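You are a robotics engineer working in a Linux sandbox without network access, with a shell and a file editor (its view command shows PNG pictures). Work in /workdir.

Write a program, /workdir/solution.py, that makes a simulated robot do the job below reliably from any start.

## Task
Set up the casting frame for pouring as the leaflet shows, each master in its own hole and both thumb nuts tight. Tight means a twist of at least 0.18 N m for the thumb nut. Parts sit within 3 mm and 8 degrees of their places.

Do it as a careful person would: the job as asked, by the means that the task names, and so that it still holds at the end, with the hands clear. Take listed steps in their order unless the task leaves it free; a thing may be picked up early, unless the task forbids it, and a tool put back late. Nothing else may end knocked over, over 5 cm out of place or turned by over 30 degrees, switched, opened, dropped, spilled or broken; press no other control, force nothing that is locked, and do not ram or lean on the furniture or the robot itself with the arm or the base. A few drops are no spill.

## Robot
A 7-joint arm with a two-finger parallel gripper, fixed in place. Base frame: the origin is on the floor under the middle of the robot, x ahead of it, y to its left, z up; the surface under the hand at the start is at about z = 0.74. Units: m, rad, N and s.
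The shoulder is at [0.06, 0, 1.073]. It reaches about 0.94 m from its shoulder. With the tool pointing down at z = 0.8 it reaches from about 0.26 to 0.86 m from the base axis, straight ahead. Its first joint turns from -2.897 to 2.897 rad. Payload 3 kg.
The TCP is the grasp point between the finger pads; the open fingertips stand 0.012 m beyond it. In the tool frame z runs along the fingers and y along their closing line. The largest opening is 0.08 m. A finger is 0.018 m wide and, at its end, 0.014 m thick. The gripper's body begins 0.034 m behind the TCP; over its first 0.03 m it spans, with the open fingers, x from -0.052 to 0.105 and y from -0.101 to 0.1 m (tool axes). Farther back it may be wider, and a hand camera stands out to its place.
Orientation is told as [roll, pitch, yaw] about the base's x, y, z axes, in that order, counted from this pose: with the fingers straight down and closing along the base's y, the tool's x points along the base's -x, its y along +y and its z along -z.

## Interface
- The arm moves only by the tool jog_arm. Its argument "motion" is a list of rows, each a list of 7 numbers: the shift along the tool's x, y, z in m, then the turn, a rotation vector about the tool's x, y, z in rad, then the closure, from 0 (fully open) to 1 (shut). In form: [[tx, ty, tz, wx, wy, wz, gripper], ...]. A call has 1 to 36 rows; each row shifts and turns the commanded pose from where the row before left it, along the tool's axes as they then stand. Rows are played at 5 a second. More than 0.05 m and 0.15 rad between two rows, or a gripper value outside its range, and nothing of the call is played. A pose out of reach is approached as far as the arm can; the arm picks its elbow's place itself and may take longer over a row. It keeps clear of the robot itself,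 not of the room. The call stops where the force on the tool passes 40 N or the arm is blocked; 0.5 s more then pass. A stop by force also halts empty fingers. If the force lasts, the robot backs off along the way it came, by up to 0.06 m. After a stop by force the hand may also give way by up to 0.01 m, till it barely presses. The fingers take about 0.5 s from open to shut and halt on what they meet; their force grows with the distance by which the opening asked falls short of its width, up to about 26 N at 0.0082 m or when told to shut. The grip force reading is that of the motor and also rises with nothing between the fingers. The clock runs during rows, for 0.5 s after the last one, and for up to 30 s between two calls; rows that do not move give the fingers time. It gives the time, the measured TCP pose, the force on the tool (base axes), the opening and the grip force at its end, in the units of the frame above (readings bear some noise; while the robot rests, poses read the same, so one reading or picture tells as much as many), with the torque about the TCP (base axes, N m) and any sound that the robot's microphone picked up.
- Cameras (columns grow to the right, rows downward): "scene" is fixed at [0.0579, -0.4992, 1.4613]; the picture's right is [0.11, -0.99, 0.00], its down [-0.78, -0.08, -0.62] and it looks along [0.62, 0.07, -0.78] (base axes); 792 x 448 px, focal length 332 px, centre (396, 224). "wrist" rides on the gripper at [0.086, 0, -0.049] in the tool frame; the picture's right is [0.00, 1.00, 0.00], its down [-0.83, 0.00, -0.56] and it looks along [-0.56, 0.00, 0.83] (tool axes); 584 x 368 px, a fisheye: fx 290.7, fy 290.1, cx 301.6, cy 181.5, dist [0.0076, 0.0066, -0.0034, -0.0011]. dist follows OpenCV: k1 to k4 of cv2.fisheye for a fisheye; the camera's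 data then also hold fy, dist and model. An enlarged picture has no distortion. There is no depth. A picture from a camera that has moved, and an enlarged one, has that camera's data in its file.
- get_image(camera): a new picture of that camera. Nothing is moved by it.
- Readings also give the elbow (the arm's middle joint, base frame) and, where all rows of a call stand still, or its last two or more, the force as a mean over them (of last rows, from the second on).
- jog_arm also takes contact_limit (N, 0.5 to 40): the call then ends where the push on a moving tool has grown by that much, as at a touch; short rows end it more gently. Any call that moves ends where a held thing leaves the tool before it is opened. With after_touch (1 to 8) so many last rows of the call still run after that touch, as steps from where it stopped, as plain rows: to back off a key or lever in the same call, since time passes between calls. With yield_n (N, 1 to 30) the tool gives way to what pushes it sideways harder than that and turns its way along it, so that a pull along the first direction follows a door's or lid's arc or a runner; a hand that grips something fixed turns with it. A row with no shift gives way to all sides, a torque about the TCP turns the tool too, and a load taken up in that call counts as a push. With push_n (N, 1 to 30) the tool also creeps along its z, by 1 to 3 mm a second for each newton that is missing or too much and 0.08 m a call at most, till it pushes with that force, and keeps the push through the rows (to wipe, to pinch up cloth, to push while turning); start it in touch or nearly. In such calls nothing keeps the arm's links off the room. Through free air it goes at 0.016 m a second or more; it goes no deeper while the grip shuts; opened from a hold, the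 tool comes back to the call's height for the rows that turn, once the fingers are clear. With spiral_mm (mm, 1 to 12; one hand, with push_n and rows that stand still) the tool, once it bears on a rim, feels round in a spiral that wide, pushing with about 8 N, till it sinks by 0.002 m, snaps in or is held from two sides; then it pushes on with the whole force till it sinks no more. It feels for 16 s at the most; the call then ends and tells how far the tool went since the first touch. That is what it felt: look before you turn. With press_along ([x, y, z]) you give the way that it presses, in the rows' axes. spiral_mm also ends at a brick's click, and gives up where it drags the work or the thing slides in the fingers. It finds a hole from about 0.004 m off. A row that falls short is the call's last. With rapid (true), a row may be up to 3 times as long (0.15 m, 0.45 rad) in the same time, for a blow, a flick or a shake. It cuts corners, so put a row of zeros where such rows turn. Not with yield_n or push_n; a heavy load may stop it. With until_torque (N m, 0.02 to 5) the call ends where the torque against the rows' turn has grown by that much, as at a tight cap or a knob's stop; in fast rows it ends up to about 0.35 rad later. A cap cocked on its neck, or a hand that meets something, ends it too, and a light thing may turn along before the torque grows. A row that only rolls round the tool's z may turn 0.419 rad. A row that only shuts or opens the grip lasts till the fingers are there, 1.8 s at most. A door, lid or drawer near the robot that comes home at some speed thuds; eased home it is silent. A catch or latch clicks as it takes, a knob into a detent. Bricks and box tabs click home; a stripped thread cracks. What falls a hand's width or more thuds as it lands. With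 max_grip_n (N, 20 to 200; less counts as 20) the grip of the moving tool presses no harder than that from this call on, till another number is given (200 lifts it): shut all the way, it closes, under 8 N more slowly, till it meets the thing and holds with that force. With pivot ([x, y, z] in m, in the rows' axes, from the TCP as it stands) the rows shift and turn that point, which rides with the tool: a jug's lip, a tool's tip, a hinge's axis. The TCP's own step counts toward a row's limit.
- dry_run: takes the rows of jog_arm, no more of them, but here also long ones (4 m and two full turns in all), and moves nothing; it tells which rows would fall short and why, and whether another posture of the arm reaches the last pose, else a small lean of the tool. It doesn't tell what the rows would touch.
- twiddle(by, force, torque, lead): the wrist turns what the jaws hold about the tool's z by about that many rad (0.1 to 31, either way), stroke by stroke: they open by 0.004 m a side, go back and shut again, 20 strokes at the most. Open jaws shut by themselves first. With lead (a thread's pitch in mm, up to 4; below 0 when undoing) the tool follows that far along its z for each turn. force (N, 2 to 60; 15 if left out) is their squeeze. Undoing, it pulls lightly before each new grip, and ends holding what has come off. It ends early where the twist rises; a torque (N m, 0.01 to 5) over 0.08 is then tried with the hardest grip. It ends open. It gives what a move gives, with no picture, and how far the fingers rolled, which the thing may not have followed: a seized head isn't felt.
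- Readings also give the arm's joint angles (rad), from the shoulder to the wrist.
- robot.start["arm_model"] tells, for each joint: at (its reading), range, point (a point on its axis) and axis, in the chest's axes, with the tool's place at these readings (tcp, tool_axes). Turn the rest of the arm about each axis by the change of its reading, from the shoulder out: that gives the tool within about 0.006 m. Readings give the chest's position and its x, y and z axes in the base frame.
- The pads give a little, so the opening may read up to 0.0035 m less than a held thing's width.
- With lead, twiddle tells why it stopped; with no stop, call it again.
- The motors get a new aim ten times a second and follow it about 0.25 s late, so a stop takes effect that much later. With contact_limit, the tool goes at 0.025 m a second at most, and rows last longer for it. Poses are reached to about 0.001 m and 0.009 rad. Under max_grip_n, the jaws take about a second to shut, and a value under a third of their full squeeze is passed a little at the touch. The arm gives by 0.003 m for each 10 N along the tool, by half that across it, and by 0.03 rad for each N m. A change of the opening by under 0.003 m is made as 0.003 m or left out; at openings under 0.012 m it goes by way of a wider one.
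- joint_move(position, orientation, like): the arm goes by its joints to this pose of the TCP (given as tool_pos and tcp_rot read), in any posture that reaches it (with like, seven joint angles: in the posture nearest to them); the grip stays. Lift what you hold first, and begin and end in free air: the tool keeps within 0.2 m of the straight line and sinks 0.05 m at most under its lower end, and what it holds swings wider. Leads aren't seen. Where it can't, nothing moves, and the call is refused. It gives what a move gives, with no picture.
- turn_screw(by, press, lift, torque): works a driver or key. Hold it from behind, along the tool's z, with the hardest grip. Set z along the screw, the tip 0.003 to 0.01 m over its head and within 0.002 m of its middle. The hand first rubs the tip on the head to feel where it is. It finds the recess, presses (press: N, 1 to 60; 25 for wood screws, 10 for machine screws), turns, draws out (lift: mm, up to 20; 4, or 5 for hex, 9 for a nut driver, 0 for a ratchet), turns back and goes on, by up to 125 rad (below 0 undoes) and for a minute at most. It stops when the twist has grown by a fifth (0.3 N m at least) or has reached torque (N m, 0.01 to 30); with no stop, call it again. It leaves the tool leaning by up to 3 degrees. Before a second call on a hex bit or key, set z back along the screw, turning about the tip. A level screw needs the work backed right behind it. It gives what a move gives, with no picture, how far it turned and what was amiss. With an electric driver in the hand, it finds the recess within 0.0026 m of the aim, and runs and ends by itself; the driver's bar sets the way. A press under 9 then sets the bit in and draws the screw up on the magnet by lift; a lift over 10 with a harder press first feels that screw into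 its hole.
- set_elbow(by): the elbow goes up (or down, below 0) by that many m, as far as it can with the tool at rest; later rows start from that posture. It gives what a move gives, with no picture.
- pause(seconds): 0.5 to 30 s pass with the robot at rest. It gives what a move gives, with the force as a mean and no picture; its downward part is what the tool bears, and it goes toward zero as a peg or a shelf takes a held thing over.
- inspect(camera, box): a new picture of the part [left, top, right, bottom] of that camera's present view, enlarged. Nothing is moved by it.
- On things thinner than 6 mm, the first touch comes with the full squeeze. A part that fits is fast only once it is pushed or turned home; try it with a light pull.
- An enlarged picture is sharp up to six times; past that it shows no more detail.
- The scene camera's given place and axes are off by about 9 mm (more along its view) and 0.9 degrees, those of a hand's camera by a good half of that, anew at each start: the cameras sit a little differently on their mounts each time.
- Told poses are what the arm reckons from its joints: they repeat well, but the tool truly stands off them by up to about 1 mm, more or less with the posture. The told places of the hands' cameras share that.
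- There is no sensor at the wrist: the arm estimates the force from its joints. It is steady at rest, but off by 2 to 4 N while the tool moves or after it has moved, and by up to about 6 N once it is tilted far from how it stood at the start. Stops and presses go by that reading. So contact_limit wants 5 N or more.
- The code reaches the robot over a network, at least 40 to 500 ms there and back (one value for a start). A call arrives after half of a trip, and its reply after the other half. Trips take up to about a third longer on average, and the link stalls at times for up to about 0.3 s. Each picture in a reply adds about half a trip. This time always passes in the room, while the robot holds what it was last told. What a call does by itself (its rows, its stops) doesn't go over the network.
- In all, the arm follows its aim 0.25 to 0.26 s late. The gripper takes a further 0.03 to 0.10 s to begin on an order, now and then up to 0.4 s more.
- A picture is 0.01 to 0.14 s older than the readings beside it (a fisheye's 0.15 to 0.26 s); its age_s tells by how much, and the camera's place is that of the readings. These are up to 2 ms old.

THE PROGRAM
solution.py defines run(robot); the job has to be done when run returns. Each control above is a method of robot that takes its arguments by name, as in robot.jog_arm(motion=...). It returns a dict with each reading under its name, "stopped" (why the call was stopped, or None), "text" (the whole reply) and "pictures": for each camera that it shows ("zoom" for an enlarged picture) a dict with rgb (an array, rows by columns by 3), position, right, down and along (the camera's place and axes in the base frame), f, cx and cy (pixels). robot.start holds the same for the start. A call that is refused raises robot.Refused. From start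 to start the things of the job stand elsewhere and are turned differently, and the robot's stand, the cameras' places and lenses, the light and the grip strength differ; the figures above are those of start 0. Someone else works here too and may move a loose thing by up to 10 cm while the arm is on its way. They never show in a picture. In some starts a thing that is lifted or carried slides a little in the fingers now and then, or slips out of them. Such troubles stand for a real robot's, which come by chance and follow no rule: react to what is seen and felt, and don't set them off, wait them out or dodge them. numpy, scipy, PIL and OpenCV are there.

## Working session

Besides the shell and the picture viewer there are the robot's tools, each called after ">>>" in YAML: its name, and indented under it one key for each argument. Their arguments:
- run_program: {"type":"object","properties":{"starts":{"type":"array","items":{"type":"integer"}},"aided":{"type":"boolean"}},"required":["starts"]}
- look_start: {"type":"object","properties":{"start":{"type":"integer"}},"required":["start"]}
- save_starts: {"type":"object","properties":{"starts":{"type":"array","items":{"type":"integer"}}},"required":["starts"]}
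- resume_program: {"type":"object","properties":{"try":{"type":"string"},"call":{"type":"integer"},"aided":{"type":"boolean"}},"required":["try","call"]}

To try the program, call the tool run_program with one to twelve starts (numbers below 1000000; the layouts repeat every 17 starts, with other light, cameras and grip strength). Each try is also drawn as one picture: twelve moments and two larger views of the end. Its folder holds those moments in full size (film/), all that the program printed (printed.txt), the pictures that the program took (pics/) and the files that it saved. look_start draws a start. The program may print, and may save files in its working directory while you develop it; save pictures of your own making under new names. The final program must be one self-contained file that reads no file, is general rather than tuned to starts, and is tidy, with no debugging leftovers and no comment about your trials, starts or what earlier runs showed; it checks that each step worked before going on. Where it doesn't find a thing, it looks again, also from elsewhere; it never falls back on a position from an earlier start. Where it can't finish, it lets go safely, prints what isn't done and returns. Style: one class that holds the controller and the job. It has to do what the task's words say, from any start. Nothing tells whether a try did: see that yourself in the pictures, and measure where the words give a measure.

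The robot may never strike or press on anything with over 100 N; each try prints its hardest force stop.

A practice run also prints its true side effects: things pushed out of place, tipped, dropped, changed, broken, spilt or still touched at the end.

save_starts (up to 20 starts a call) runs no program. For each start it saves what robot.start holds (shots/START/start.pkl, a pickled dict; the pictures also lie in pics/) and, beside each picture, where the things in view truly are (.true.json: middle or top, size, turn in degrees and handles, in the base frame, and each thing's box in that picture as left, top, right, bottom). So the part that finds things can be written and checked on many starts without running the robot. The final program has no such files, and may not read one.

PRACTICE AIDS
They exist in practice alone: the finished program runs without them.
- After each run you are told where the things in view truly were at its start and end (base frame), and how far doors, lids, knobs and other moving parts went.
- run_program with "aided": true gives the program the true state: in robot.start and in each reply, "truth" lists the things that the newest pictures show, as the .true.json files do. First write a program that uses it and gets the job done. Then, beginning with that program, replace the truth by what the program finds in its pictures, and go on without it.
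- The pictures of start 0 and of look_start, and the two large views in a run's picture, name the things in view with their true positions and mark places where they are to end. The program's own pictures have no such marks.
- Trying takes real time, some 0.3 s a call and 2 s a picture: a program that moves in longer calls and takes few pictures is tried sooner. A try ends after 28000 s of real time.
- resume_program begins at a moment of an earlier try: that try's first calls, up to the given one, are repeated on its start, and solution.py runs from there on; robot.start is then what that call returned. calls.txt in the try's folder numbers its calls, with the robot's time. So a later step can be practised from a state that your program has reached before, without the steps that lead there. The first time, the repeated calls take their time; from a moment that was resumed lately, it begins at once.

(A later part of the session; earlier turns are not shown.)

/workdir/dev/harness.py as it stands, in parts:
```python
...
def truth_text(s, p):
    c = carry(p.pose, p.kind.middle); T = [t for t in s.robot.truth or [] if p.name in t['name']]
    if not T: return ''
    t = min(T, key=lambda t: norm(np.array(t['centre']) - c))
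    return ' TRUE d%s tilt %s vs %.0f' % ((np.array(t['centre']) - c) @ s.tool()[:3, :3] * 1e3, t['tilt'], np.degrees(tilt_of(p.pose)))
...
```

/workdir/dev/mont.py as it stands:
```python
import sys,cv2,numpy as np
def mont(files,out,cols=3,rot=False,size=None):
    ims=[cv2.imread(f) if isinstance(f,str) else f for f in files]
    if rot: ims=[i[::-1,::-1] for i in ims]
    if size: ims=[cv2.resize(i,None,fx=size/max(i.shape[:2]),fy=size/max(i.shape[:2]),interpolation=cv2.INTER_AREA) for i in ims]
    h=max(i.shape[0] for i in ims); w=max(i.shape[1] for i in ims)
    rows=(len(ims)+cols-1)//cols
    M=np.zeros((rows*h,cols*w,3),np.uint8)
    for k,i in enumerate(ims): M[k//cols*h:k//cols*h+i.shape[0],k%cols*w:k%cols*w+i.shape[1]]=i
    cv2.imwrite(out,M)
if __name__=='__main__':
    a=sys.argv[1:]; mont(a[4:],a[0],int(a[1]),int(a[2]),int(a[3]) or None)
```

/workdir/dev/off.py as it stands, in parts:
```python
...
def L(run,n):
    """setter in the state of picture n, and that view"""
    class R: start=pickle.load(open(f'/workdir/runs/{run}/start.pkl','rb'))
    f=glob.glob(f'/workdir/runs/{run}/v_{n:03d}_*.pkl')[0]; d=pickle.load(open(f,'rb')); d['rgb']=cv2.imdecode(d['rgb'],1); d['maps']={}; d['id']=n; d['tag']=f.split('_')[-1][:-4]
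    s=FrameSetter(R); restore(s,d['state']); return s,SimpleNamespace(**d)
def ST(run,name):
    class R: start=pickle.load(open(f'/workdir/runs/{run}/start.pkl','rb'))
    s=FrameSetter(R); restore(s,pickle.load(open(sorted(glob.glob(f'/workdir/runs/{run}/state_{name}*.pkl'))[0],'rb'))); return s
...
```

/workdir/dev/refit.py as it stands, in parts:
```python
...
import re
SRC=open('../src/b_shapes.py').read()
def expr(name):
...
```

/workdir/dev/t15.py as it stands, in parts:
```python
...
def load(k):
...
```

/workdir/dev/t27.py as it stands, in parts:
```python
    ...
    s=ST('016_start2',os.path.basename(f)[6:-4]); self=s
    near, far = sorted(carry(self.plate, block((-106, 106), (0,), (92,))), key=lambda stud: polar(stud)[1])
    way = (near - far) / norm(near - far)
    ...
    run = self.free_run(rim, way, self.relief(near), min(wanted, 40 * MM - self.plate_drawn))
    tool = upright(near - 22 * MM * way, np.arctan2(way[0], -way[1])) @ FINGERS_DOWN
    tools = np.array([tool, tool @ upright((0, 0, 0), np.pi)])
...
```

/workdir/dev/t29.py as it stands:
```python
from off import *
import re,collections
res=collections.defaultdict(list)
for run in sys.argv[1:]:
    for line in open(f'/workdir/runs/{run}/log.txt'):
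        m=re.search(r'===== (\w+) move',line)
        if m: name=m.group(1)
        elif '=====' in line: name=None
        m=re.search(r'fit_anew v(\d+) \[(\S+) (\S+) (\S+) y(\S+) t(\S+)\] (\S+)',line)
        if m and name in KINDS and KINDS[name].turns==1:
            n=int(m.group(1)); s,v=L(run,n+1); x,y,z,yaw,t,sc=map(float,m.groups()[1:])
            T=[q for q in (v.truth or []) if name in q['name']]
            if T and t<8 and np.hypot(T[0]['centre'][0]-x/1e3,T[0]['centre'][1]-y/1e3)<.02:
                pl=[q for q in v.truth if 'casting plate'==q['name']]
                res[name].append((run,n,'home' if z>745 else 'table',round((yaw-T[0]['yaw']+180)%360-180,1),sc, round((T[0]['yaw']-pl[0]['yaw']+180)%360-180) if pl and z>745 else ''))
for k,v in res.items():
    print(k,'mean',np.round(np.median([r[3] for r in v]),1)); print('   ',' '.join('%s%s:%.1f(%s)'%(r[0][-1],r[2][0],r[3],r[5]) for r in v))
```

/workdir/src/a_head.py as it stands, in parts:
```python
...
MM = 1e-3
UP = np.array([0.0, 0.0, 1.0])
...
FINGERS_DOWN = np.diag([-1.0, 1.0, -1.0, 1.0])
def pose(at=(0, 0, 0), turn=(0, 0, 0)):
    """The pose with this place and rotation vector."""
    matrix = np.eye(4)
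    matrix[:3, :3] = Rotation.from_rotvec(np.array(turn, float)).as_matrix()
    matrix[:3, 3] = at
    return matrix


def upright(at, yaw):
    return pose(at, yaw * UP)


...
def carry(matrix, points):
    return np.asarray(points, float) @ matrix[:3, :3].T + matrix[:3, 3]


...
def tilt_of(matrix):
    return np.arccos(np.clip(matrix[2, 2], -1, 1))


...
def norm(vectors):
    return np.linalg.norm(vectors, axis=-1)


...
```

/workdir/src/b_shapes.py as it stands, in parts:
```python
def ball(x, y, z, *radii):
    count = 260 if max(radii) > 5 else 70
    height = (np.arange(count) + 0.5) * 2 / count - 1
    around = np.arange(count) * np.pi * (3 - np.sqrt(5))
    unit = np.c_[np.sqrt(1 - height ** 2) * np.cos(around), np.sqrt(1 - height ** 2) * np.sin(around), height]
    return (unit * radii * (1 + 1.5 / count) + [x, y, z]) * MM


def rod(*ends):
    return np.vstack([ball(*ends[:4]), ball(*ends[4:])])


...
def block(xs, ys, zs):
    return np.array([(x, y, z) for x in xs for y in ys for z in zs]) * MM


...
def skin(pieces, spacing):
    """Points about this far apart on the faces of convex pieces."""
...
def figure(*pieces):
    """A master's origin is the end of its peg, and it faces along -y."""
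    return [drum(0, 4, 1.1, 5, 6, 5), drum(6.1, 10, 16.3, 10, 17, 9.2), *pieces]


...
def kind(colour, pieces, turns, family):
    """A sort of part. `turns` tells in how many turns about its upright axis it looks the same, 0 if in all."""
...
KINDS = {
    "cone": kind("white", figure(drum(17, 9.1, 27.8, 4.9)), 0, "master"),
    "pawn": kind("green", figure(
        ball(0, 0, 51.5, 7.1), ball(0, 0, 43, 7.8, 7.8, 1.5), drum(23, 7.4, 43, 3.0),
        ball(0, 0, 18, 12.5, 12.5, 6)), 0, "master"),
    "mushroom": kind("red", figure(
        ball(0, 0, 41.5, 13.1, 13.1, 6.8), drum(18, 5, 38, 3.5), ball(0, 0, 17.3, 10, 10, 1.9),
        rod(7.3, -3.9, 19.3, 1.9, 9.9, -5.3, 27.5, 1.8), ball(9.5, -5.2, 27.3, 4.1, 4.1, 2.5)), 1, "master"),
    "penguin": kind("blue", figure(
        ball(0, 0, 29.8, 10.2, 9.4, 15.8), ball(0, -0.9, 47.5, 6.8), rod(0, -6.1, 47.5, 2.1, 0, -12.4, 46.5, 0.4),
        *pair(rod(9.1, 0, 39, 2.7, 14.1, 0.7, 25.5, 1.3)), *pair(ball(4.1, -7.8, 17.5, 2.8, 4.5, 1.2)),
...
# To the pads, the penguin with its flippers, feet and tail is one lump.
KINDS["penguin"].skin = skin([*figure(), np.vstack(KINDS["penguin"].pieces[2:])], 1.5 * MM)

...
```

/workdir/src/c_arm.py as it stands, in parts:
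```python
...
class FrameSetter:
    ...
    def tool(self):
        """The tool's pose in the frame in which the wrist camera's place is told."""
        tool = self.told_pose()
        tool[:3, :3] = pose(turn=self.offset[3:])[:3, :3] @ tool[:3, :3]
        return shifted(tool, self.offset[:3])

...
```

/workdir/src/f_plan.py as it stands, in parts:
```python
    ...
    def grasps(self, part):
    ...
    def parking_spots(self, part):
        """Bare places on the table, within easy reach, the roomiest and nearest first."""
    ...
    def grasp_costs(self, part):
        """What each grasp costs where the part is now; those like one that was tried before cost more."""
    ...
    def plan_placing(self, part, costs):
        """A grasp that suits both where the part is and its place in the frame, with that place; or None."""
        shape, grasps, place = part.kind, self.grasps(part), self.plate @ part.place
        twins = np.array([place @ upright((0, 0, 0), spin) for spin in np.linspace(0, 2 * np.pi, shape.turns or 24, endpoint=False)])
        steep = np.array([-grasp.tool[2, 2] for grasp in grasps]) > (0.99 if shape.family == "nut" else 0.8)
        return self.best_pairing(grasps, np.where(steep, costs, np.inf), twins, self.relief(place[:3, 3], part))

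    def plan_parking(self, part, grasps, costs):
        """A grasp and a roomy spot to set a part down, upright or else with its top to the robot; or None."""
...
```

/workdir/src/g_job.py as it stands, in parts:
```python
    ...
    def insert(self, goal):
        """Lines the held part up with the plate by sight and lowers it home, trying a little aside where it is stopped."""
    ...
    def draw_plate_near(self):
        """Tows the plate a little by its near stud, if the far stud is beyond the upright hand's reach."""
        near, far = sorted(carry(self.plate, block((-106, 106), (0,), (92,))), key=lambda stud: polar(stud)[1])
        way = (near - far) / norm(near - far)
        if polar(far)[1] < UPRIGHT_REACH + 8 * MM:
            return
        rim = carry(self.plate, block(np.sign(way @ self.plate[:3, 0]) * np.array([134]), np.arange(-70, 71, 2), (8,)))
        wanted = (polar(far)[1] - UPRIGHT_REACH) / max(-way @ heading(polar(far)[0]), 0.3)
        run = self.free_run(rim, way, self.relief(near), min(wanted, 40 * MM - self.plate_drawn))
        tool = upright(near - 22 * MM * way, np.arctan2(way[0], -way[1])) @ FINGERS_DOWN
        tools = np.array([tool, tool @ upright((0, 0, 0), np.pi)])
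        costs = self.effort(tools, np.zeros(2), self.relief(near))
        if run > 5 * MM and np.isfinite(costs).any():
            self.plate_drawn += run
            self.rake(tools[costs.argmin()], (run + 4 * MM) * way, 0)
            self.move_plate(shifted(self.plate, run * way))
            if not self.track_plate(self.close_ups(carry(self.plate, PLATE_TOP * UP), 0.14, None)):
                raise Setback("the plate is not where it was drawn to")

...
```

```bash
cd /workdir && python3 - <<'E'
import sys; sys.path.insert(0,'/workdir/dev'); from ed import *
sub('b_shapes.py','rod(7.3, -3.9, 19.3, 1.9, 9.9, -5.3, 27.5, 1.8), ball(9.5, -5.2, 27.3, 4.1, 4.1, 2.5)','rod(7.4, -3.7, 19.3, 1.9, 10.1, -5, 27.5, 1.8), ball(9.7, -4.9, 27.3, 4.1, 4.1, 2.5)')
sub('b_shapes.py','''        ball(0, 0, 29.8, 10.2, 9.4, 15.8), ball(0, -0.9, 47.5, 6.8), rod(0, -6.1, 47.5, 2.1, 0, -12.4, 46.5, 0.4),''','''        rod(0, -6.1, 47.5, 2.1, 0, -12.4, 46.5, 0.4), ball(0, 0, 29.8, 10.2, 9.4, 15.8), ball(0, -0.9, 47.5, 6.8),''')
sub('b_shapes.py','''skin([*figure(), np.vstack(KINDS["penguin"].pieces[2:])], 1.5 * MM)''','''skin([*KINDS["penguin"].pieces[:3], np.vstack(KINDS["penguin"].pieces[3:])], 1.5 * MM)''')
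sub('g_job.py','''block((-106, 106), (0,), (92,))''','''block((-106, 106), (0,), (84,))''')
sub('g_job.py','''upright(near - 22 * MM * way, np.arctan2(way[0], -way[1])) @ FINGERS_DOWN''','''upright(near - 22 * MM * way, np.arctan2(way[1], way[0])) @ FINGERS_DOWN''')
sub('g_job.py','''(run + 4 * MM) * way, 0)''','''(run + 9 * MM) * way, 0)''')
E
cd dev && sed -i 's/np.arctan2(way\[0\], -way\[1\])/np.arctan2(way[1],way[0])/; s/(92,)/(84,)/' t27.py && python3 t27.py | awk 'NR%4==1' ; cat t18.py; python3 - <<'E'
import sys; sys.path.insert(0,'/workdir/dev')
from off import *
s,v=L('016_start0',20); print([t['name'] for t in pickle.load(open('/workdir/runs/016_start0/start.pkl','rb'))['truth']])
E
```

```text
e_0036_advance.pkl 0.028274377297830906 0.028274377297830906 [0.76 0.03] 0
e_0155_advance.pkl 0.02958356767417611 0.02958356767417611 [0.76 0.03] 1
e_0229_advance.pkl 0.029792698521170446 0.029792698521170446 [0.76 0.03] 3
e_0298_advance.pkl 0.03011951242305009 0.03011951242305009 [0.76 0.03] 5
e_0372_advance.pkl 0.030334403280284347 0.030334403280284347 [0.76 0.03] 7
e_0460_advance.pkl 0.02981329055681904 0.02981329055681904 [0.76 0.03] 9
e_0540_advance.pkl 0.02944978508626298 0.02944978508626298 [0.76 0.03] 11
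e_0673_advance.pkl 0.029689830362453627 0.029689830362453627 [inf inf] 12
e_0754_advance.pkl 0.029711587049383648 0.029711587049383648 [inf inf] 13
e_0851_advance.pkl 0.02989980914169747 0.02989980914169747 [inf inf] 14
e_0955_advance.pkl 0.02989980914169747 0.02989980914169747 [inf inf] 14
from off import *
s,v=L('013_start0',19)
for p in s.parts[:8]+s.parts[-1:]:
    G=s.grasps(p); C={}
    for g in G:
        yaw=int(round(np.degrees(np.arctan2(-g.tool[0,1],g.tool[1,1]))))%180
        C.setdefault((round(g.contact[2]*1e3/3)*3),set()).add((yaw,round(g.width*1e3))) if g.tool[2,2]<-.8 else 0
    print(p.name,len(G))
    for z in sorted(C): print('   ',z,' '.join('%d:%d'%c for c in sorted(C[z])))
['casting plate', 'locating cone', 'owl master', 'cat master', 'rabbit master', 'penguin master', 'mushroom master', 'pawn master', 'locating cone', 'long wall', 'short wall', 'long wall', 'short wall', 'clamp bar', 'thumb nut', 'thumb nut']
```

```bash
cd /workdir/dev && sed -i "s/if name in q\['name'\]/if q['name'].startswith(name)/" t29.py && python3 t29.py 016_start0 016_start1 016_start2 016_start3 015_start0 | tail -10; sed -i "s/if p.name in t\['name'\]/if p.name in t['name'].replace('locating', '')/" harness.py; python3 t18.py | grep -A8 penguin; grep -n "penguin" ../src/b_shapes.py
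```

```text
mushroom mean 1.7
    0t:1.8() 0h:2.3(-2) 1h:2.2(2) 2t:1.2() 2h:1.2(0) 2h:76.5(0) 2h:-3.4(0) 3t:1.7() 3h:1.7(-5)
penguin mean 0.0
    0t:0.4() 0t:-0.6() 0h:0.0(0) 1t:0.6() 1t:-0.3() 1h:-0.2(1) 2t:0.1() 2h:-1.0(1) 3t:1.3()
rabbit mean 0.1
    0t:0.4() 0h:0.1(1) 1t:0.3() 1h:-0.1(0) 2t:-0.2() 2t:0.0() 2h:0.2(-1)
owl mean 0.0
    0t:-1.1() 0h:0.2(0) 1t:0.2() 1h:0.1(0) 2t:-0.1() 2h:-0.7(-1)
cat mean 0.4
    0t:1.6() 0h:0.5(0) 1t:0.4() 1h:0.8(0) 2t:-0.6() 2h:-1.2(4)
penguin 1230
    18 15:26 30:25 165:26
    21 45:23 135:23
    24 75:30 90:30
    27 105:29
pawn 3736
    18 0:25 15:25 30:25 45:25 60:25 75:25 90:25 105:25 120:25 135:25 150:25 165:25
    42 0:15 15:15 30:16 45:15 60:15 75:15 90:15 105:15 120:15 135:15 150:15 165:15
    51 0:14 15:14 30:14 45:14 60:14 75:14 90:14 105:14 120:14 135:14 150:14 165:14
90:    "penguin": kind("blue", figure(
112:# To the pads, the penguin with its flippers, feet and tail is one lump.
113:KINDS["penguin"].skin = skin([*KINDS["penguin"].pieces[:3], np.vstack(KINDS["penguin"].pieces[3:])], 1.5 * MM)
117:    [("cone", 54, 20, 10, 0), ("mushroom", -18, 20, 10, 0), ("penguin", -54, 20, 10, 0), ("pawn", 18, 20, 10, 0)],
```

```bash
cd /workdir/dev && cat > t30.py <<'E'
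# routes from every stable lying pose to the frame
from off import *
from scipy.spatial import Delaunay
def com(shape):
    lo,hi=shape.corners.min(0),shape.corners.max(0); P=lo+(hi-lo)*np.random.default_rng(0).random((60000,3))
    ins=np.zeros(len(P),bool)
    for piece in shape.pieces: ins|=Delaunay(piece).find_simplex(P)>=0
    return P[ins].mean(0)
def rests(shape,n=60):
    c=com(shape); out=[]; rng=np.random.default_rng(1); C=shape.corners-c
    for _ in range(n):
        d=rng.normal(size=3); d[2]*=.4; d/=norm(d); h=(C@d).max()
        for step in (.06,.03,.01,.004):
            for _ in range(60):
                D=d+step*rng.normal(size=(40,3)); D/=norm(D)[:,None]; H=(C@D.T).max(0)
                if H.min()<h-1e-7: d,h=D[H.argmin()],H.min()
                else: break
        for o in out:
            if (abs(o[0][2]-d[2])<.05 if not shape.turns else o[0]@d>.96): o[1]+=1; break
        else: out.append([d,1])
    return sorted(out,key=lambda o:-o[1])
names=sys.argv[1:]
for name in names:
    s=ST('016_start0','0036') if glob.glob('/workdir/runs/016_start0/state_0036*') else ST('016_start0','00*_advance')
    p=[q for q in s.parts if q.name==name][0]; spot=s.parking_spots(p)[0]
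    for d,cnt in rests(p.kind):
        R=Rotation.align_vectors([[0,0,-1]],[d])[0].as_rotvec(); A=pose(turn=R)@pose(-p.kind.middle); res=[]
        if tilt_of(A)<.2: continue
        for yaw in (0,1.6,3.2,4.8):
            p.pose=upright(spot+(s.table-carry(A,p.kind.corners)[:,2].min())*UP,yaw)@A; r=''
            for move in range(4):
                c=s.grasp_costs(p); pr=s.plan_placing(p,c)
                if pr: r+='P%.0f/%.0f'%(np.degrees(np.arccos(min(1,-pr[0].tool[2,2]))),pr[0].contact[2]*1e3); break
                pr=s.plan_parking(p,s.grasps(p),c)
                if not pr: r+='X'; break
                p.pose=pr[1]; r+=('U' if tilt_of(p.pose)<.1 else 'L')+'%.0f/%.0f '%(np.degrees(np.arccos(min(1,-pr[0].tool[2,2]))),pr[0].contact[2]*1e3)
            res.append(r)
        print(name,cnt,'down',d,'tilt %.0f'%np.degrees(tilt_of(A)),res,flush=True)
E
(timeout 560 python3 t30.py penguin cone "thumb nut" pawn > t30a.txt 2>&1 &) ; timeout 560 python3 t30.py owl cat rabbit mushroom > t30b.txt 2>&1; cat t30a.txt t30b.txt
```

```text
penguin 17 down [-0.73 -0.68  0.11] tilt 96 ['L90/21 L90/21 L90/21 L90/21 ', 'L90/21 L90/21 L90/21 L90/21 ', 'L90/21 L90/21 L90/21 L90/21 ', 'L90/21 L90/21 L90/21 L90/21 ']
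penguin 14 down [0.61 0.78 0.14] tilt 98 ['L115/21 L90/21 L115/21 L90/21 ', 'L90/21 L90/21 L90/21 L90/21 ', 'L115/21 L90/21 L90/21 L90/21 ', 'L90/21 L90/21 L90/21 L90/21 ']
penguin 14 down [ 0.73 -0.68  0.11] tilt 96 ['L90/20 L90/20 L90/20 L90/20 ', 'L90/20 L90/20 L90/20 L90/20 ', 'L90/20 L90/20 L90/20 L90/20 ', 'L90/20 L90/20 L90/20 L90/20 ']
penguin 13 down [-0.61  0.78  0.14] tilt 98 ['X', 'L115/20 L90/20 L90/20 L90/20 ', 'L115/20 L135/20 L90/20 L115/20 ', 'L115/20 L90/20 L115/20 L90/20 ']
penguin 2 down [ 0.   -1.   -0.01] tilt 89 ['U57/25 P24/25', 'L90/10 P35/25', 'U57/25 P24/25', 'P35/25']
cone 42 down [0.65 0.76 0.  ] tilt 90 ['L90/10 L90/10 L90/10 L90/10 ', 'L90/10 L90/10 L90/10 L90/10 ', 'L90/10 L90/10 L90/10 L90/10 ', 'L90/10 L90/10 L90/10 L90/10 ']
cone 16 down [0.78 0.48 0.4 ] tilt 114 ['L115/10 L115/10 L115/10 L115/10 ', 'L115/10 L115/10 L115/10 L115/10 ', 'L115/10 L115/10 L115/10 L115/10 ', 'L115/10 L115/10 L115/10 L115/10 ']
cone 2 down [ 0.05  0.71 -0.7 ] tilt 46 ['P0/13', 'P24/16', 'P24/16', 'P12/16']
thumb nut 31 down [0.65 0.76 0.  ] tilt 90 ['U35/12 P0/12', 'U35/12 P0/12', 'L90/12 L90/12 L90/12 L90/12 ', 'L90/12 L90/12 L90/12 L90/12 ']
thumb nut 8 down [-0.  0.  1.] tilt 180 ['X', 'X', 'X', 'X']
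pawn 60 down [0.21 0.97 0.16] tilt 99 ['L90/18 L90/18 L90/18 L90/18 ', 'L90/18 L90/18 L90/18 L90/18 ', 'L90/18 L90/18 L90/18 L90/18 ', 'L90/18 L90/18 L90/18 L90/18 ']
owl 24 down [ 0.66 -0.75  0.08] tilt 94 ['L90/10 L90/10 L90/10 L90/10 ', 'L90/10 L90/10 L90/10 L90/10 ', 'L90/10 L90/33 L90/33 L90/33 ', 'L90/10 L90/33 L90/33 L90/33 ']
owl 17 down [-0.66 -0.75  0.08] tilt 94 ['L90/10 L90/10 L90/10 L90/10 ', 'L90/10 L90/10 L90/10 L90/10 ', 'L90/10 L90/10 L90/10 L90/10 ', 'L90/10 L90/10 L90/10 L90/10 ']
owl 13 down [ 0.05  1.   -0.02] tilt 89 ['L90/11 L90/34 L90/34 L90/34 ', 'L90/11 L90/11 L90/11 L90/11 ', 'L90/34 L90/11 L90/11 L90/11 ', 'L90/11 L90/11 L90/34 L90/34 ']
owl 4 down [-0.23  0.97 -0.02] tilt 89 ['U57/31 P0/34', 'U57/31 P0/34', 'L90/31 U57/31 P0/34', 'U57/31 P0/34']
owl 2 down [ 0.   -1.    0.01] tilt 91 ['L90/34 U45/37 P0/34', 'U45/34 P0/32', 'U57/34 P0/34', 'U45/34 P0/32']
cat 20 down [-0.99 -0.11  0.09] tilt 95 ['L90/19 L90/19 L90/19 L90/19 ', 'L90/19 L90/19 L90/19 L90/19 ', 'L90/19 L90/19 L90/19 L90/19 ', 'L90/19 L90/19 L90/19 L90/19 ']
cat 19 down [ 0.07 -1.    0.02] tilt 91 ['L90/17 L90/17 L90/17 L90/17 ', 'L90/17 L90/17 L90/17 L90/17 ', 'L90/17 L90/17 L90/17 L90/17 ', 'L90/17 L90/17 L90/17 L90/17 ']
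cat 7 down [0.93 0.28 0.23] tilt 103 ['L115/10 L115/10 L115/10 L115/10 ', 'L115/10 L115/10 L115/10 L115/10 ', 'L115/10 L115/10 L115/10 L115/10 ', 'L90/19 L115/10 L115/10 L115/10 ']
cat 6 down [0.14 0.99 0.1 ] tilt 96 ['L90/47 L90/47 L90/47 L90/47 ', 'U45/47 P0/28', 'L90/47 U45/47 P0/28', 'U45/47 P0/28']
cat 5 down [ 0.94 -0.29  0.18] tilt 101 ['X', 'X', 'X', 'X']
cat 2 down [0.53 0.77 0.36] tilt 111 ['L115/18 L115/18 L115/18 L115/18 ', 'L115/18 L115/18 L115/18 L115/18 ', 'L115/18 L115/18 L115/18 L115/18 ', 'L115/18 L115/18 L115/18 L115/18 ']
cat 1 down [-0.36 -0.93  0.03] tilt 92 ['L90/20 L90/20 L90/20 L90/20 ', 'L90/20 L90/20 L90/20 L90/20 ', 'L90/20 L90/20 L90/20 L90/20 ', 'L90/20 L90/20 L90/20 L90/20 ']
rabbit 22 down [-0.97  0.18  0.17] tilt 100 ['X', 'X', 'X', 'X']
rabbit 21 down [0.97 0.18 0.17] tilt 100 ['L115/10 L115/10 L115/10 L115/10 ', 'L115/10 L115/10 L115/10 L115/10 ', 'L115/10 L115/10 L115/10 L115/10 ', 'L115/10 L115/10 L115/10 L115/10 ']
rabbit 8 down [ 0.32 -0.95 -0.03] tilt 88 ['L90/11 U35/24 P0/16', 'U35/24 P0/16', 'L90/11 L90/11 L90/11 L90/11 ', 'U35/24 P0/16']
rabbit 6 down [ 0.96 -0.23  0.16] tilt 99 ['X', 'X', 'X', 'X']
rabbit 3 down [-0.32 -0.95 -0.03] tilt 88 ['U35/24 P0/16', 'L90/11 U35/24 P0/16', 'L90/11 L90/11 L90/11 L90/11 ', 'L90/11 L90/11 L90/11 L90/11 ']
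mushroom 12 down [-0.16 -0.98 -0.09] tilt 85 ['U57/42 P0/41', 'U45/41 P0/42', 'U57/41 P0/41', 'P35/41']
mushroom 11 down [ 0.32 -0.94 -0.09] tilt 85 ['U57/16 P0/41', 'U35/42 P0/41', 'U57/42 P0/41', 'U57/42 P0/41']
mushroom 7 down [ 0.63  0.77 -0.09] tilt 85 ['U35/41 P0/41', 'U57/41 P0/41', 'U57/41 P0/41', 'U57/41 P0/41']
mushroom 6 down [-0.99  0.08 -0.09] tilt 85 ['U57/41 P0/41', 'U57/41 P0/41', 'U45/41 P0/41', 'U57/41 P0/41']
mushroom 6 down [-0.75  0.66 -0.09] tilt 85 ['U57/42 P0/41', 'P35/42', 'U57/16 P0/41', 'P35/42']
mushroom 5 down [ 0.07  0.99 -0.09] tilt 85 ['U57/42 P0/41', 'U57/42 P0/41', 'U57/42 P0/41', 'U45/42 P0/41']
mushroom 5 down [ 0.94  0.33 -0.09] tilt 85 ['U45/42 P0/41', 'U57/42 P0/41', 'U57/42 P0/41', 'U57/16 P0/41']
mushroom 3 down [-0.45 -0.89 -0.09] tilt 85 ['U57/41 P0/41', 'U57/41 P0/41', 'U57/41 P0/41', 'U57/41 P0/41']
mushroom 2 down [-0.44  0.89 -0.09] tilt 85 ['U57/42 P0/41', 'U45/42 P0/41', 'U57/16 P0/41', 'U35/42 P0/41']
mushroom 1 down [-0.92  0.38 -0.09] tilt 85 ['U57/42 P0/41', 'U57/41 P0/41', 'U57/42 P0/41', 'U57/42 P0/41']
mushroom 1 down [ 0.33 -0.09  0.94] tilt 160 ['L135/10 L135/10 L135/13 L135/10 ', 'L135/13 L135/10 L135/10 L135/10 ', 'L135/10 L135/10 L135/10 L135/10 ', 'L135/10 L135/10 L135/10 L135/10 ']
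mushroom 1 down [-0.92 -0.38 -0.09] tilt 85 ['U57/42 P0/41', 'L70/42 U57/41 P0/41', 'U57/42 P0/41', 'U57/42 P0/41']
```

```bash
cd /workdir && grep -n "slipped\|thud\|heard\|sound" runs/01[1-6]*/log.txt | cut -c1-230; echo; for r in runs/01[1-6]*; do echo -n "$r picks: "; grep -c " pick width" $r/log.txt; done; cat runs/016_start3/printed.txt | head
```

```text
runs/015_start3/log.txt:678:3439.2 #1763  SETBACK in travel the thumb nut slipped out of the fingers
runs/015_start3/log.txt:688:3504.7 #1803  SETBACK in travel the thumb nut slipped out of the fingers
runs/016_start3/log.txt:61: 247.7 #137       ! jog_arm stopped in row 4: the held thing left the tool; the commande force: [0.3, -0.8, 0.1] wrist_torque: [-0.08, -0.08, -0.1] width: 0.0 heard: thud
runs/016_start3/log.txt:62: 247.7 #137  SETBACK in travel the penguin slipped out of the fingers
runs/016_start3/log.txt:151: 650.5 #357       ! jog_arm stopped in row 13: the held thing left the tool; the command force: [0.0, 0.2, -0.8] wrist_torque: [-0.31, 0.02, 0.07] width: 0.0 heard: thud
runs/016_start3/log.txt:152: 650.5 #357  SETBACK in travel the penguin slipped out of the fingers

runs/011_start24 picks: runs/011_start36 picks: runs/012_start1 picks: 0
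runs/012_start16 picks: 0
runs/012_start2 picks: 0
runs/012_start4 picks: 0
runs/012_start7 picks: 0
runs/012_start8 picks: 0
runs/013_start0 picks: 5
runs/013_start3 picks: 4
runs/015_start0 picks: 19
runs/015_start3 picks: 38
runs/016_start0 picks: 21
runs/016_start1 picks: 19
runs/016_start2 picks: 27
runs/016_start3 picks: 11
Trying again: the penguin slipped out of the fingers.
Trying again: the penguin slipped out of the fingers.
Stopped, since the penguin could not be put in its place. Not done: placing the penguin, placing the pawn, placing the cone, placing the rabbit, placing the owl, placing the cat, placing the long wall, placing the long wall, placing the short wall, placing the short wall, placing the clamp bar, placing the thumb nut, placing the thumb nut, tightening the nuts.grep: runs/011_start24/log.txt: No such file or directory
grep: runs/011_start36/log.txt: No such file or directory
```

```bash
cd /workdir && grep -n -B9 -A6 "slipped" runs/016_start0/log.txt runs/016_start3/log.txt runs/016_start1/log.txt| cut -c6-215 | head -90
```

```text
016_start3/log.txt-53- 218.7 #120  fit_anew v40 [636.0 -71.1 749.6 y-98.3 t1.0] 0.88
016_start3/log.txt-54- 218.7 #120  is_home True [-0.8 -0.5 -0.4 y-3.6 t1.0]
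016_start3/log.txt-55- 218.7 #120  ===== penguin move 0 2 real 224
016_start3/log.txt-56- 230.2 #126  fit_anew v43 [493.7 -251.1 740.0 y13.3 t0.0] 0.93
016_start3/log.txt-57- 230.2 #126  plan_placing at [-0.  -1.2 39.9] pitch 0 w 23.0 goal [639.4 -36.0 749.9 y-94.7 t0.0]
016_start3/log.txt-58- 235.3 #129  fit v46 0.96 moved [0.0 -0.5 -0.0 y-0.1 t0.0]
016_start3/log.txt-59- 242.3 #133  lower False miss [-0.6  0.8 -0.4]
016_start3/log.txt-60- 246.1 #136  pick width 19.9 force [-0.4, -0.8, 0.4] [-0.3  1.4 39.7] [  0.5   0.1 -15. ]
016_start3/log.txt-61- 247.7 #137       ! jog_arm stopped in row 4: the held thing left the tool; the commande force: [0.3, -0.8, 0.1] wrist_torque: [-0.08, -0.08, -0.1] width: 0.0 heard: thud
016_start3/log.txt:62: 247.7 #137  SETBACK in travel the penguin slipped out of the fingers
016_start3/log.txt-63- 249.8 #139  empty_hand 
016_start3/log.txt-64- 274.6 #159  fit_plate v54 0.65 moved [0.6 -1.4 -0.0 y-0.1 t0.0]
016_start3/log.txt-65- 274.6 #159  spot_parts leaflet [839.6 -104.3 740.0 y-91.8 t0.0] missing []
016_start3/log.txt-66- 274.6 #159  ===== penguin move 1 2 real 304
016_start3/log.txt-67- 316.0 #165  fit_anew v57 [437.9 -195.6 754.4 y29.3 t98.8] 0.90
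016_start3/log.txt-68- 316.0 #165  plan_parking penguin at [ 8.9 -9.2 21.3] pitch 90 w 23.5 goal [396.8 -452.2 754.4 y74.3 t98.8]

016_start3/log.txt-143- 614.0 #337       ! jog_arm stopped in row 8: the force on the tool changed by as much a force: [-1.3, -0.9, 1.6] wrist_torque: [0.0, -0.07, 0.08] width: 0.0223
016_start3/log.txt-144- 619.0 #340  set_down 
016_start3/log.txt-145- 619.0 #340  ===== penguin move 8 2 real 529
016_start3/log.txt-146- 628.9 #346  fit_anew v92 [393.9 -443.6 754.3 y74.6 t98.5] 0.89
016_start3/log.txt-147- 628.9 #346  plan_parking penguin at [ 7.8 -8.2 21.3] pitch 90 w 23.5 goal [441.5 -590.1 754.3 y59.6 t98.5]
016_start3/log.txt-148- 636.7 #349  fit v95 0.95 moved [-0.6 -0.5 0.5 y-0.0 t0.1]
016_start3/log.txt-149- 643.0 #353  lower False miss [ 0.7  0.5 -0.1]
016_start3/log.txt-150- 647.3 #356  pick width 22.3 force [0.4, 0.2, -0.2] [-20.9   0.4  11.1] [-34.7 -85.3  35.2]
016_start3/log.txt-151- 650.5 #357       ! jog_arm stopped in row 13: the held thing left the tool; the command force: [0.0, 0.2, -0.8] wrist_torque: [-0.31, 0.02, 0.07] width: 0.0 heard: thud
016_start3/log.txt:152: 650.5 #357  SETBACK in travel the penguin slipped out of the fingers
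016_start3/log.txt-153- 654.5 #359  empty_hand 
016_start3/log.txt-154- 678.6 #379  fit_plate v103 0.62 moved [0.2 0.2 -0.0 y0.5 t0.0]
016_start3/log.txt-155- 678.6 #379  spot_parts leaflet [839.7 -104.5 740.0 y-91.7 t0.0] missing []
016_start3/log.txt-156- 678.6 #379  ===== penguin move 9 2 real 613
016_start3/log.txt-157- 678.6 #379  ===== stand_clear
016_start3/log.txt-158- 710.6 #381  empty_hand 
```

```bash
cd /workdir && sed -n 660,700p runs/015_start3/log.txt | cut -c1-200; grep -h " pick width" runs/015_start3/log.txt | wc -l; grep -n "SETBACK" runs/015_start3/log.txt runs/015_start0/log.txt runs/016_start0/log.txt runs/016_start1/log.txt runs/016_start2/log.txt | cut -c6-150
```

```text
3210.5 #1736  lower False miss [-0.3 -0.4  0.2]
3210.5 #1737  fit v582 0.95 moved [1.2 0.3 0.1 y-0.1 t7.0]
3210.5 #1737  measure_held [ 1.3 -0.3 17.3] [ -11.    -2.3 -179.5] TRUE d[-0.5  0.7  0.2] tilt 1 vs 0
3210.5 #1738  fit_plate v583 0.87 moved [-0.1 -0.1 -0.0 y-0.0 t0.0]
3213.7 #1740  lower False miss [-0.5  0.3  0.4]
3216.3 #1741       ! jog_arm stopped in row 10: the force on the tool changed by as much  force: [-0.2, -1.5, 0.5] wrist_torque: [-0.15, 0.01, 0.15] width: 0.0288
3216.3 #1741  insert [0.4 1.4 8.4 y0.0 t0.4]
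3278.3 #1742       ! twiddle  force: [1.0, -1.1, 0.7] wrist_torque: [-0.1, -0.02, 0.12] width: 0.0447 fingers rolled: 18.5
3337.5 #1743       ! twiddle  force: [0.3, -1.0, 0.4] wrist_torque: [-0.09, 0.01, 0.03] width: 0.0445 fingers rolled: 15.708
3409.2 #1744       ! twiddle the grip shut on nothing force: [1.0, -2.0, 0.6] wrist_torque: [0.03, -0.02, 0.02] width: 0.0 fingers rolled: 10.297
3412.0 #1746  tighten False
3421.8 #1752  fit_anew v584 [629.1 20.4 831.4 y-106.8 t1.7] 0.86
3421.8 #1752  is_home False [-1.3 5.0 -0.3 y-0.0 t1.7]
3421.8 #1752  plan_placing at [ 0.1 -0.1 16.9] pitch 0 w 30.0 goal [624.0 20.6 831.7 y-109.9 t0.0]
3427.7 #1755  fit v587 0.85 moved [0.1 -0.4 0.0 y0.0 t0.0]
3433.8 #1759  lower False miss [0.4 0.1 0.5]
3438.1 #1762  pick width 29.6 force [-0.3, -2.6, -10.6] [ 0.2 -0.  17.5] [  -0.1   -0.3 -135.1]
3439.2 #1763       ! jog_arm stopped in row 4: the held thing left the tool; the commande force: [0.4, -0.5, 1.2] wrist_torque: [-0.22, -0.03, 0.02] width: 0.0
3439.2 #1763  SETBACK in travel the thumb nut slipped out of the fingers
3441.4 #1765  empty_hand 
3466.7 #1785  fit_plate v595 0.10 moved [17.5 11.2 -0.0 y-1.7 t0.0]
3466.7 #1785  spot_parts leaflet [839.8 -105.6 739.7 y-92.0 t0.0] missing []
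3487.6 #1792  fit_anew v598 [474.6 121.5 739.7 y17.7 t0.0] 0.85
3487.6 #1792  plan_placing at [ 0.3  0.  17. ] pitch 0 w 29.9 goal [624.0 20.6 831.7 y25.1 t0.0]
3493.2 #1795  fit v601 0.92 moved [-0.3 -0.0 0.1 y-0.0 t0.0]
3499.3 #1799  lower False miss [-0.5  0.3  0.5]
3503.4 #1802  pick width 28.6 force [0.2, -1.2, -1.0] [-0.1 -0.  17.5] [-0.1  0.1 -0.4]
3504.7 #1803       ! jog_arm stopped in row 4: the held thing left the tool; the commande force: [0.4, -0.6, -0.6] wrist_torque: [-0.11, -0.07, -0.02] width: 0.0
3504.7 #1803  SETBACK in travel the thumb nut slipped out of the fingers
3507.3 #1805  empty_hand 
3533.0 #1825  fit_plate v609 0.20 moved [-11.2 12.4 -0.0 y-1.2 t0.0]
3533.0 #1825  spot_parts leaflet [839.3 -105.5 739.7 y-92.2 t0.1] missing ['thumb nut']
3546.0 #1826  travel miss [1.7 1.2 2.3] [-0.716, -0.157, 0.857, 2.688, 0.063, 0.616, -1.073]
3552.9 #1831  fit_anew v612 [469.5 66.9 735.7 y11.7 t1.1] 0.89
3552.9 #1831  plan_placing at [ 0.3  0.  19.5] pitch 0 w 29.9 goal [624.0 20.6 831.7 y25.1 t0.0]
3558.9 #1834  fit v615 0.90 moved [-0.3 -0.1 0.0 y-0.0 t0.0]
3564.9 #1838  lower False miss [0.2 0.1 0.5]
3568.5 #1841  pick width 29.2 force [0.9, 0.5, -1.2] [ 0.6 -0.1 20.4] [-0.5  0.1  0.4]
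3571.8 #1843  fit v616 0.77 moved [0.3 -0.2 0.4 y-0.1 t1.2]
3571.8 #1843  fit v616 0.78 moved [-0.4 -0.2 0.8 y-0.5 t1.6]
3571.8 #1843  fit v616 0.46 moved [0.9 -2.1 0.3 y-0.8 t18.9]
38
015_start3/log.txt:17: 231.1 #95  SETBACK in insert the hand has no room with the cone as it is held
015_start3/log.txt:35: 337.1 #146  SETBACK in insert the hand has no room with the cone as it is held
015_start3/log.txt:89: 569.3 #268  SETBACK in pick the fingers missed the penguin
015_start3/log.txt:97: 655.9 #306  SETBACK in pick the fingers missed the penguin
015_start3/log.txt:105: 745.6 #344  SETBACK in pick the fingers missed the penguin
015_start3/log.txt:113: 832.0 #382  SETBACK in pick the fingers missed the penguin
015_start3/log.txt:121: 922.0 #420  SETBACK in pick the fingers missed the penguin
015_start3/log.txt:129:1008.5 #458  SETBACK in pick the fingers missed the penguin
015_start3/log.txt:137:1095.3 #496  SETBACK in pick the fingers missed the penguin
015_start3/log.txt:217:1425.9 #674  SETBACK in insert the hand has no room with the rabbit as it is held
015_start3/log.txt:257:1590.6 #762  SETBACK in insert the hand has no room with the owl as it is held
015_start3/log.txt:275:1695.4 #814  SETBACK in insert the hand has no room with the owl as it is held
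015_start3/log.txt:410:2179.4 #1089  SETBACK in insert the plate is not where it was
015_start3/log.txt:430:2262.4 #1140  SETBACK in insert the plate is not where it was
015_start3/log.txt:450:2346.0 #1191  SETBACK in insert the plate is not where it was
015_start3/log.txt:468:2429.6 #1242  SETBACK in insert the plate is not where it was
015_start3/log.txt:486:2512.0 #1293  SETBACK in insert the plate is not where it was
015_start3/log.txt:506:2594.0 #1344  SETBACK in insert the plate is not where it was
015_start3/log.txt:524:2676.8 #1395  SETBACK in insert the plate is not where it was
015_start3/log.txt:542:2758.8 #1446  SETBACK in insert the plate is not where it was
015_start3/log.txt:560:2840.2 #1497  SETBACK in insert the plate is not where it was
015_start3/log.txt:578:2924.1 #1548  SETBACK in insert the plate is not where it was
015_start3/log.txt:678:3439.2 #1763  SETBACK in travel the thumb nut slipped out of the fingers
015_start3/log.txt:688:3504.7 #1803  SETBACK in travel the thumb nut slipped out of the fingers
015_start3/log.txt:813:3650.5 #1914  SETBACK in insert the thumb nut does not go home
015_start3/log.txt:940:3805.2 #2028  SETBACK in insert the thumb nut does not go home
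015_start3/log.txt:1057:4023.6 #2174  SETBACK in insert the thumb nut does not go home
015_start3/log.txt:1166:4186.4 #2288  SETBACK in insert the thumb nut does not go home
015_start3/log.txt:1218:4314.5 #2367  SETBACK in measure_held the thumb nut does not sit in the fingers as it should
015_start3/log.txt:1325:4497.4 #2490  SETBACK in insert the thumb nut does not go home
015_start0/log.txt:138: 620.5 #345  SETBACK in insert the hand has no room with the rabbit as it is held
015_start0/log.txt:293:1141.4 #655  SETBACK in insert the plate is not where it was
015_start0/log.txt:306:1214.9 #696  SETBACK in pick the clamp bar has been moved
015_start0/log.txt:319:1286.2 #737  SETBACK in insert the plate is not where it was
015_start0/log.txt:337:1363.8 #788  SETBACK in insert the plate is not where it was
015_start0/log.txt:355:1447.8 #840  SETBACK in insert the plate is not where it was
016_start0/log.txt:62: 223.9 #136  SETBACK in measure_held the penguin does not sit in the fingers as it should
016_start0/log.txt:471:1115.3 #725  SETBACK in insert the thumb nut does not go home
016_start0/log.txt:563:1273.7 #858  SETBACK in insert the thumb nut does not go home
016_start0/log.txt:653:1430.0 #991  SETBACK in insert the thumb nut does not go home
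016_start0/log.txt:742:1588.7 #1124  SETBACK in insert the thumb nut does not go home
016_start0/log.txt:833:1750.1 #1256  SETBACK in insert the thumb nut does not go home
016_start0/log.txt:1149:2949.1 #1729  SETBACK in tighten_nuts the thumb nuts do not get tight
016_start1/log.txt:16: 121.1 #57  SETBACK in insert the plate is not where it was
016_start1/log.txt:376:1190.7 #632  SETBACK in pick the thumb nut has been moved
016_start1/log.txt:459:1358.2 #755  SETBACK in insert the thumb nut does not go home
016_start1/log.txt:583:1624.9 #941  SETBACK in insert the thumb nut does not go home
016_start1/log.txt:737:2212.8 #1144  SETBACK in turn_nut a thumb nut could not be turned: it turns too hard, or the strokes slip, at about 0.29 N
016_start1/log.txt:844:2910.9 #1369  SETBACK in tighten_nuts the thumb nuts do not get tight
016_start1/log.txt:949:3598.8 #1591  SETBACK in tighten_nuts the thumb nuts do not get tight
016_start2/log.txt:16: 111.7 #55  SETBACK in insert the plate is not where it was
016_start2/log.txt:367:1138.6 #641  SETBACK in insert the plate is not where it was
```

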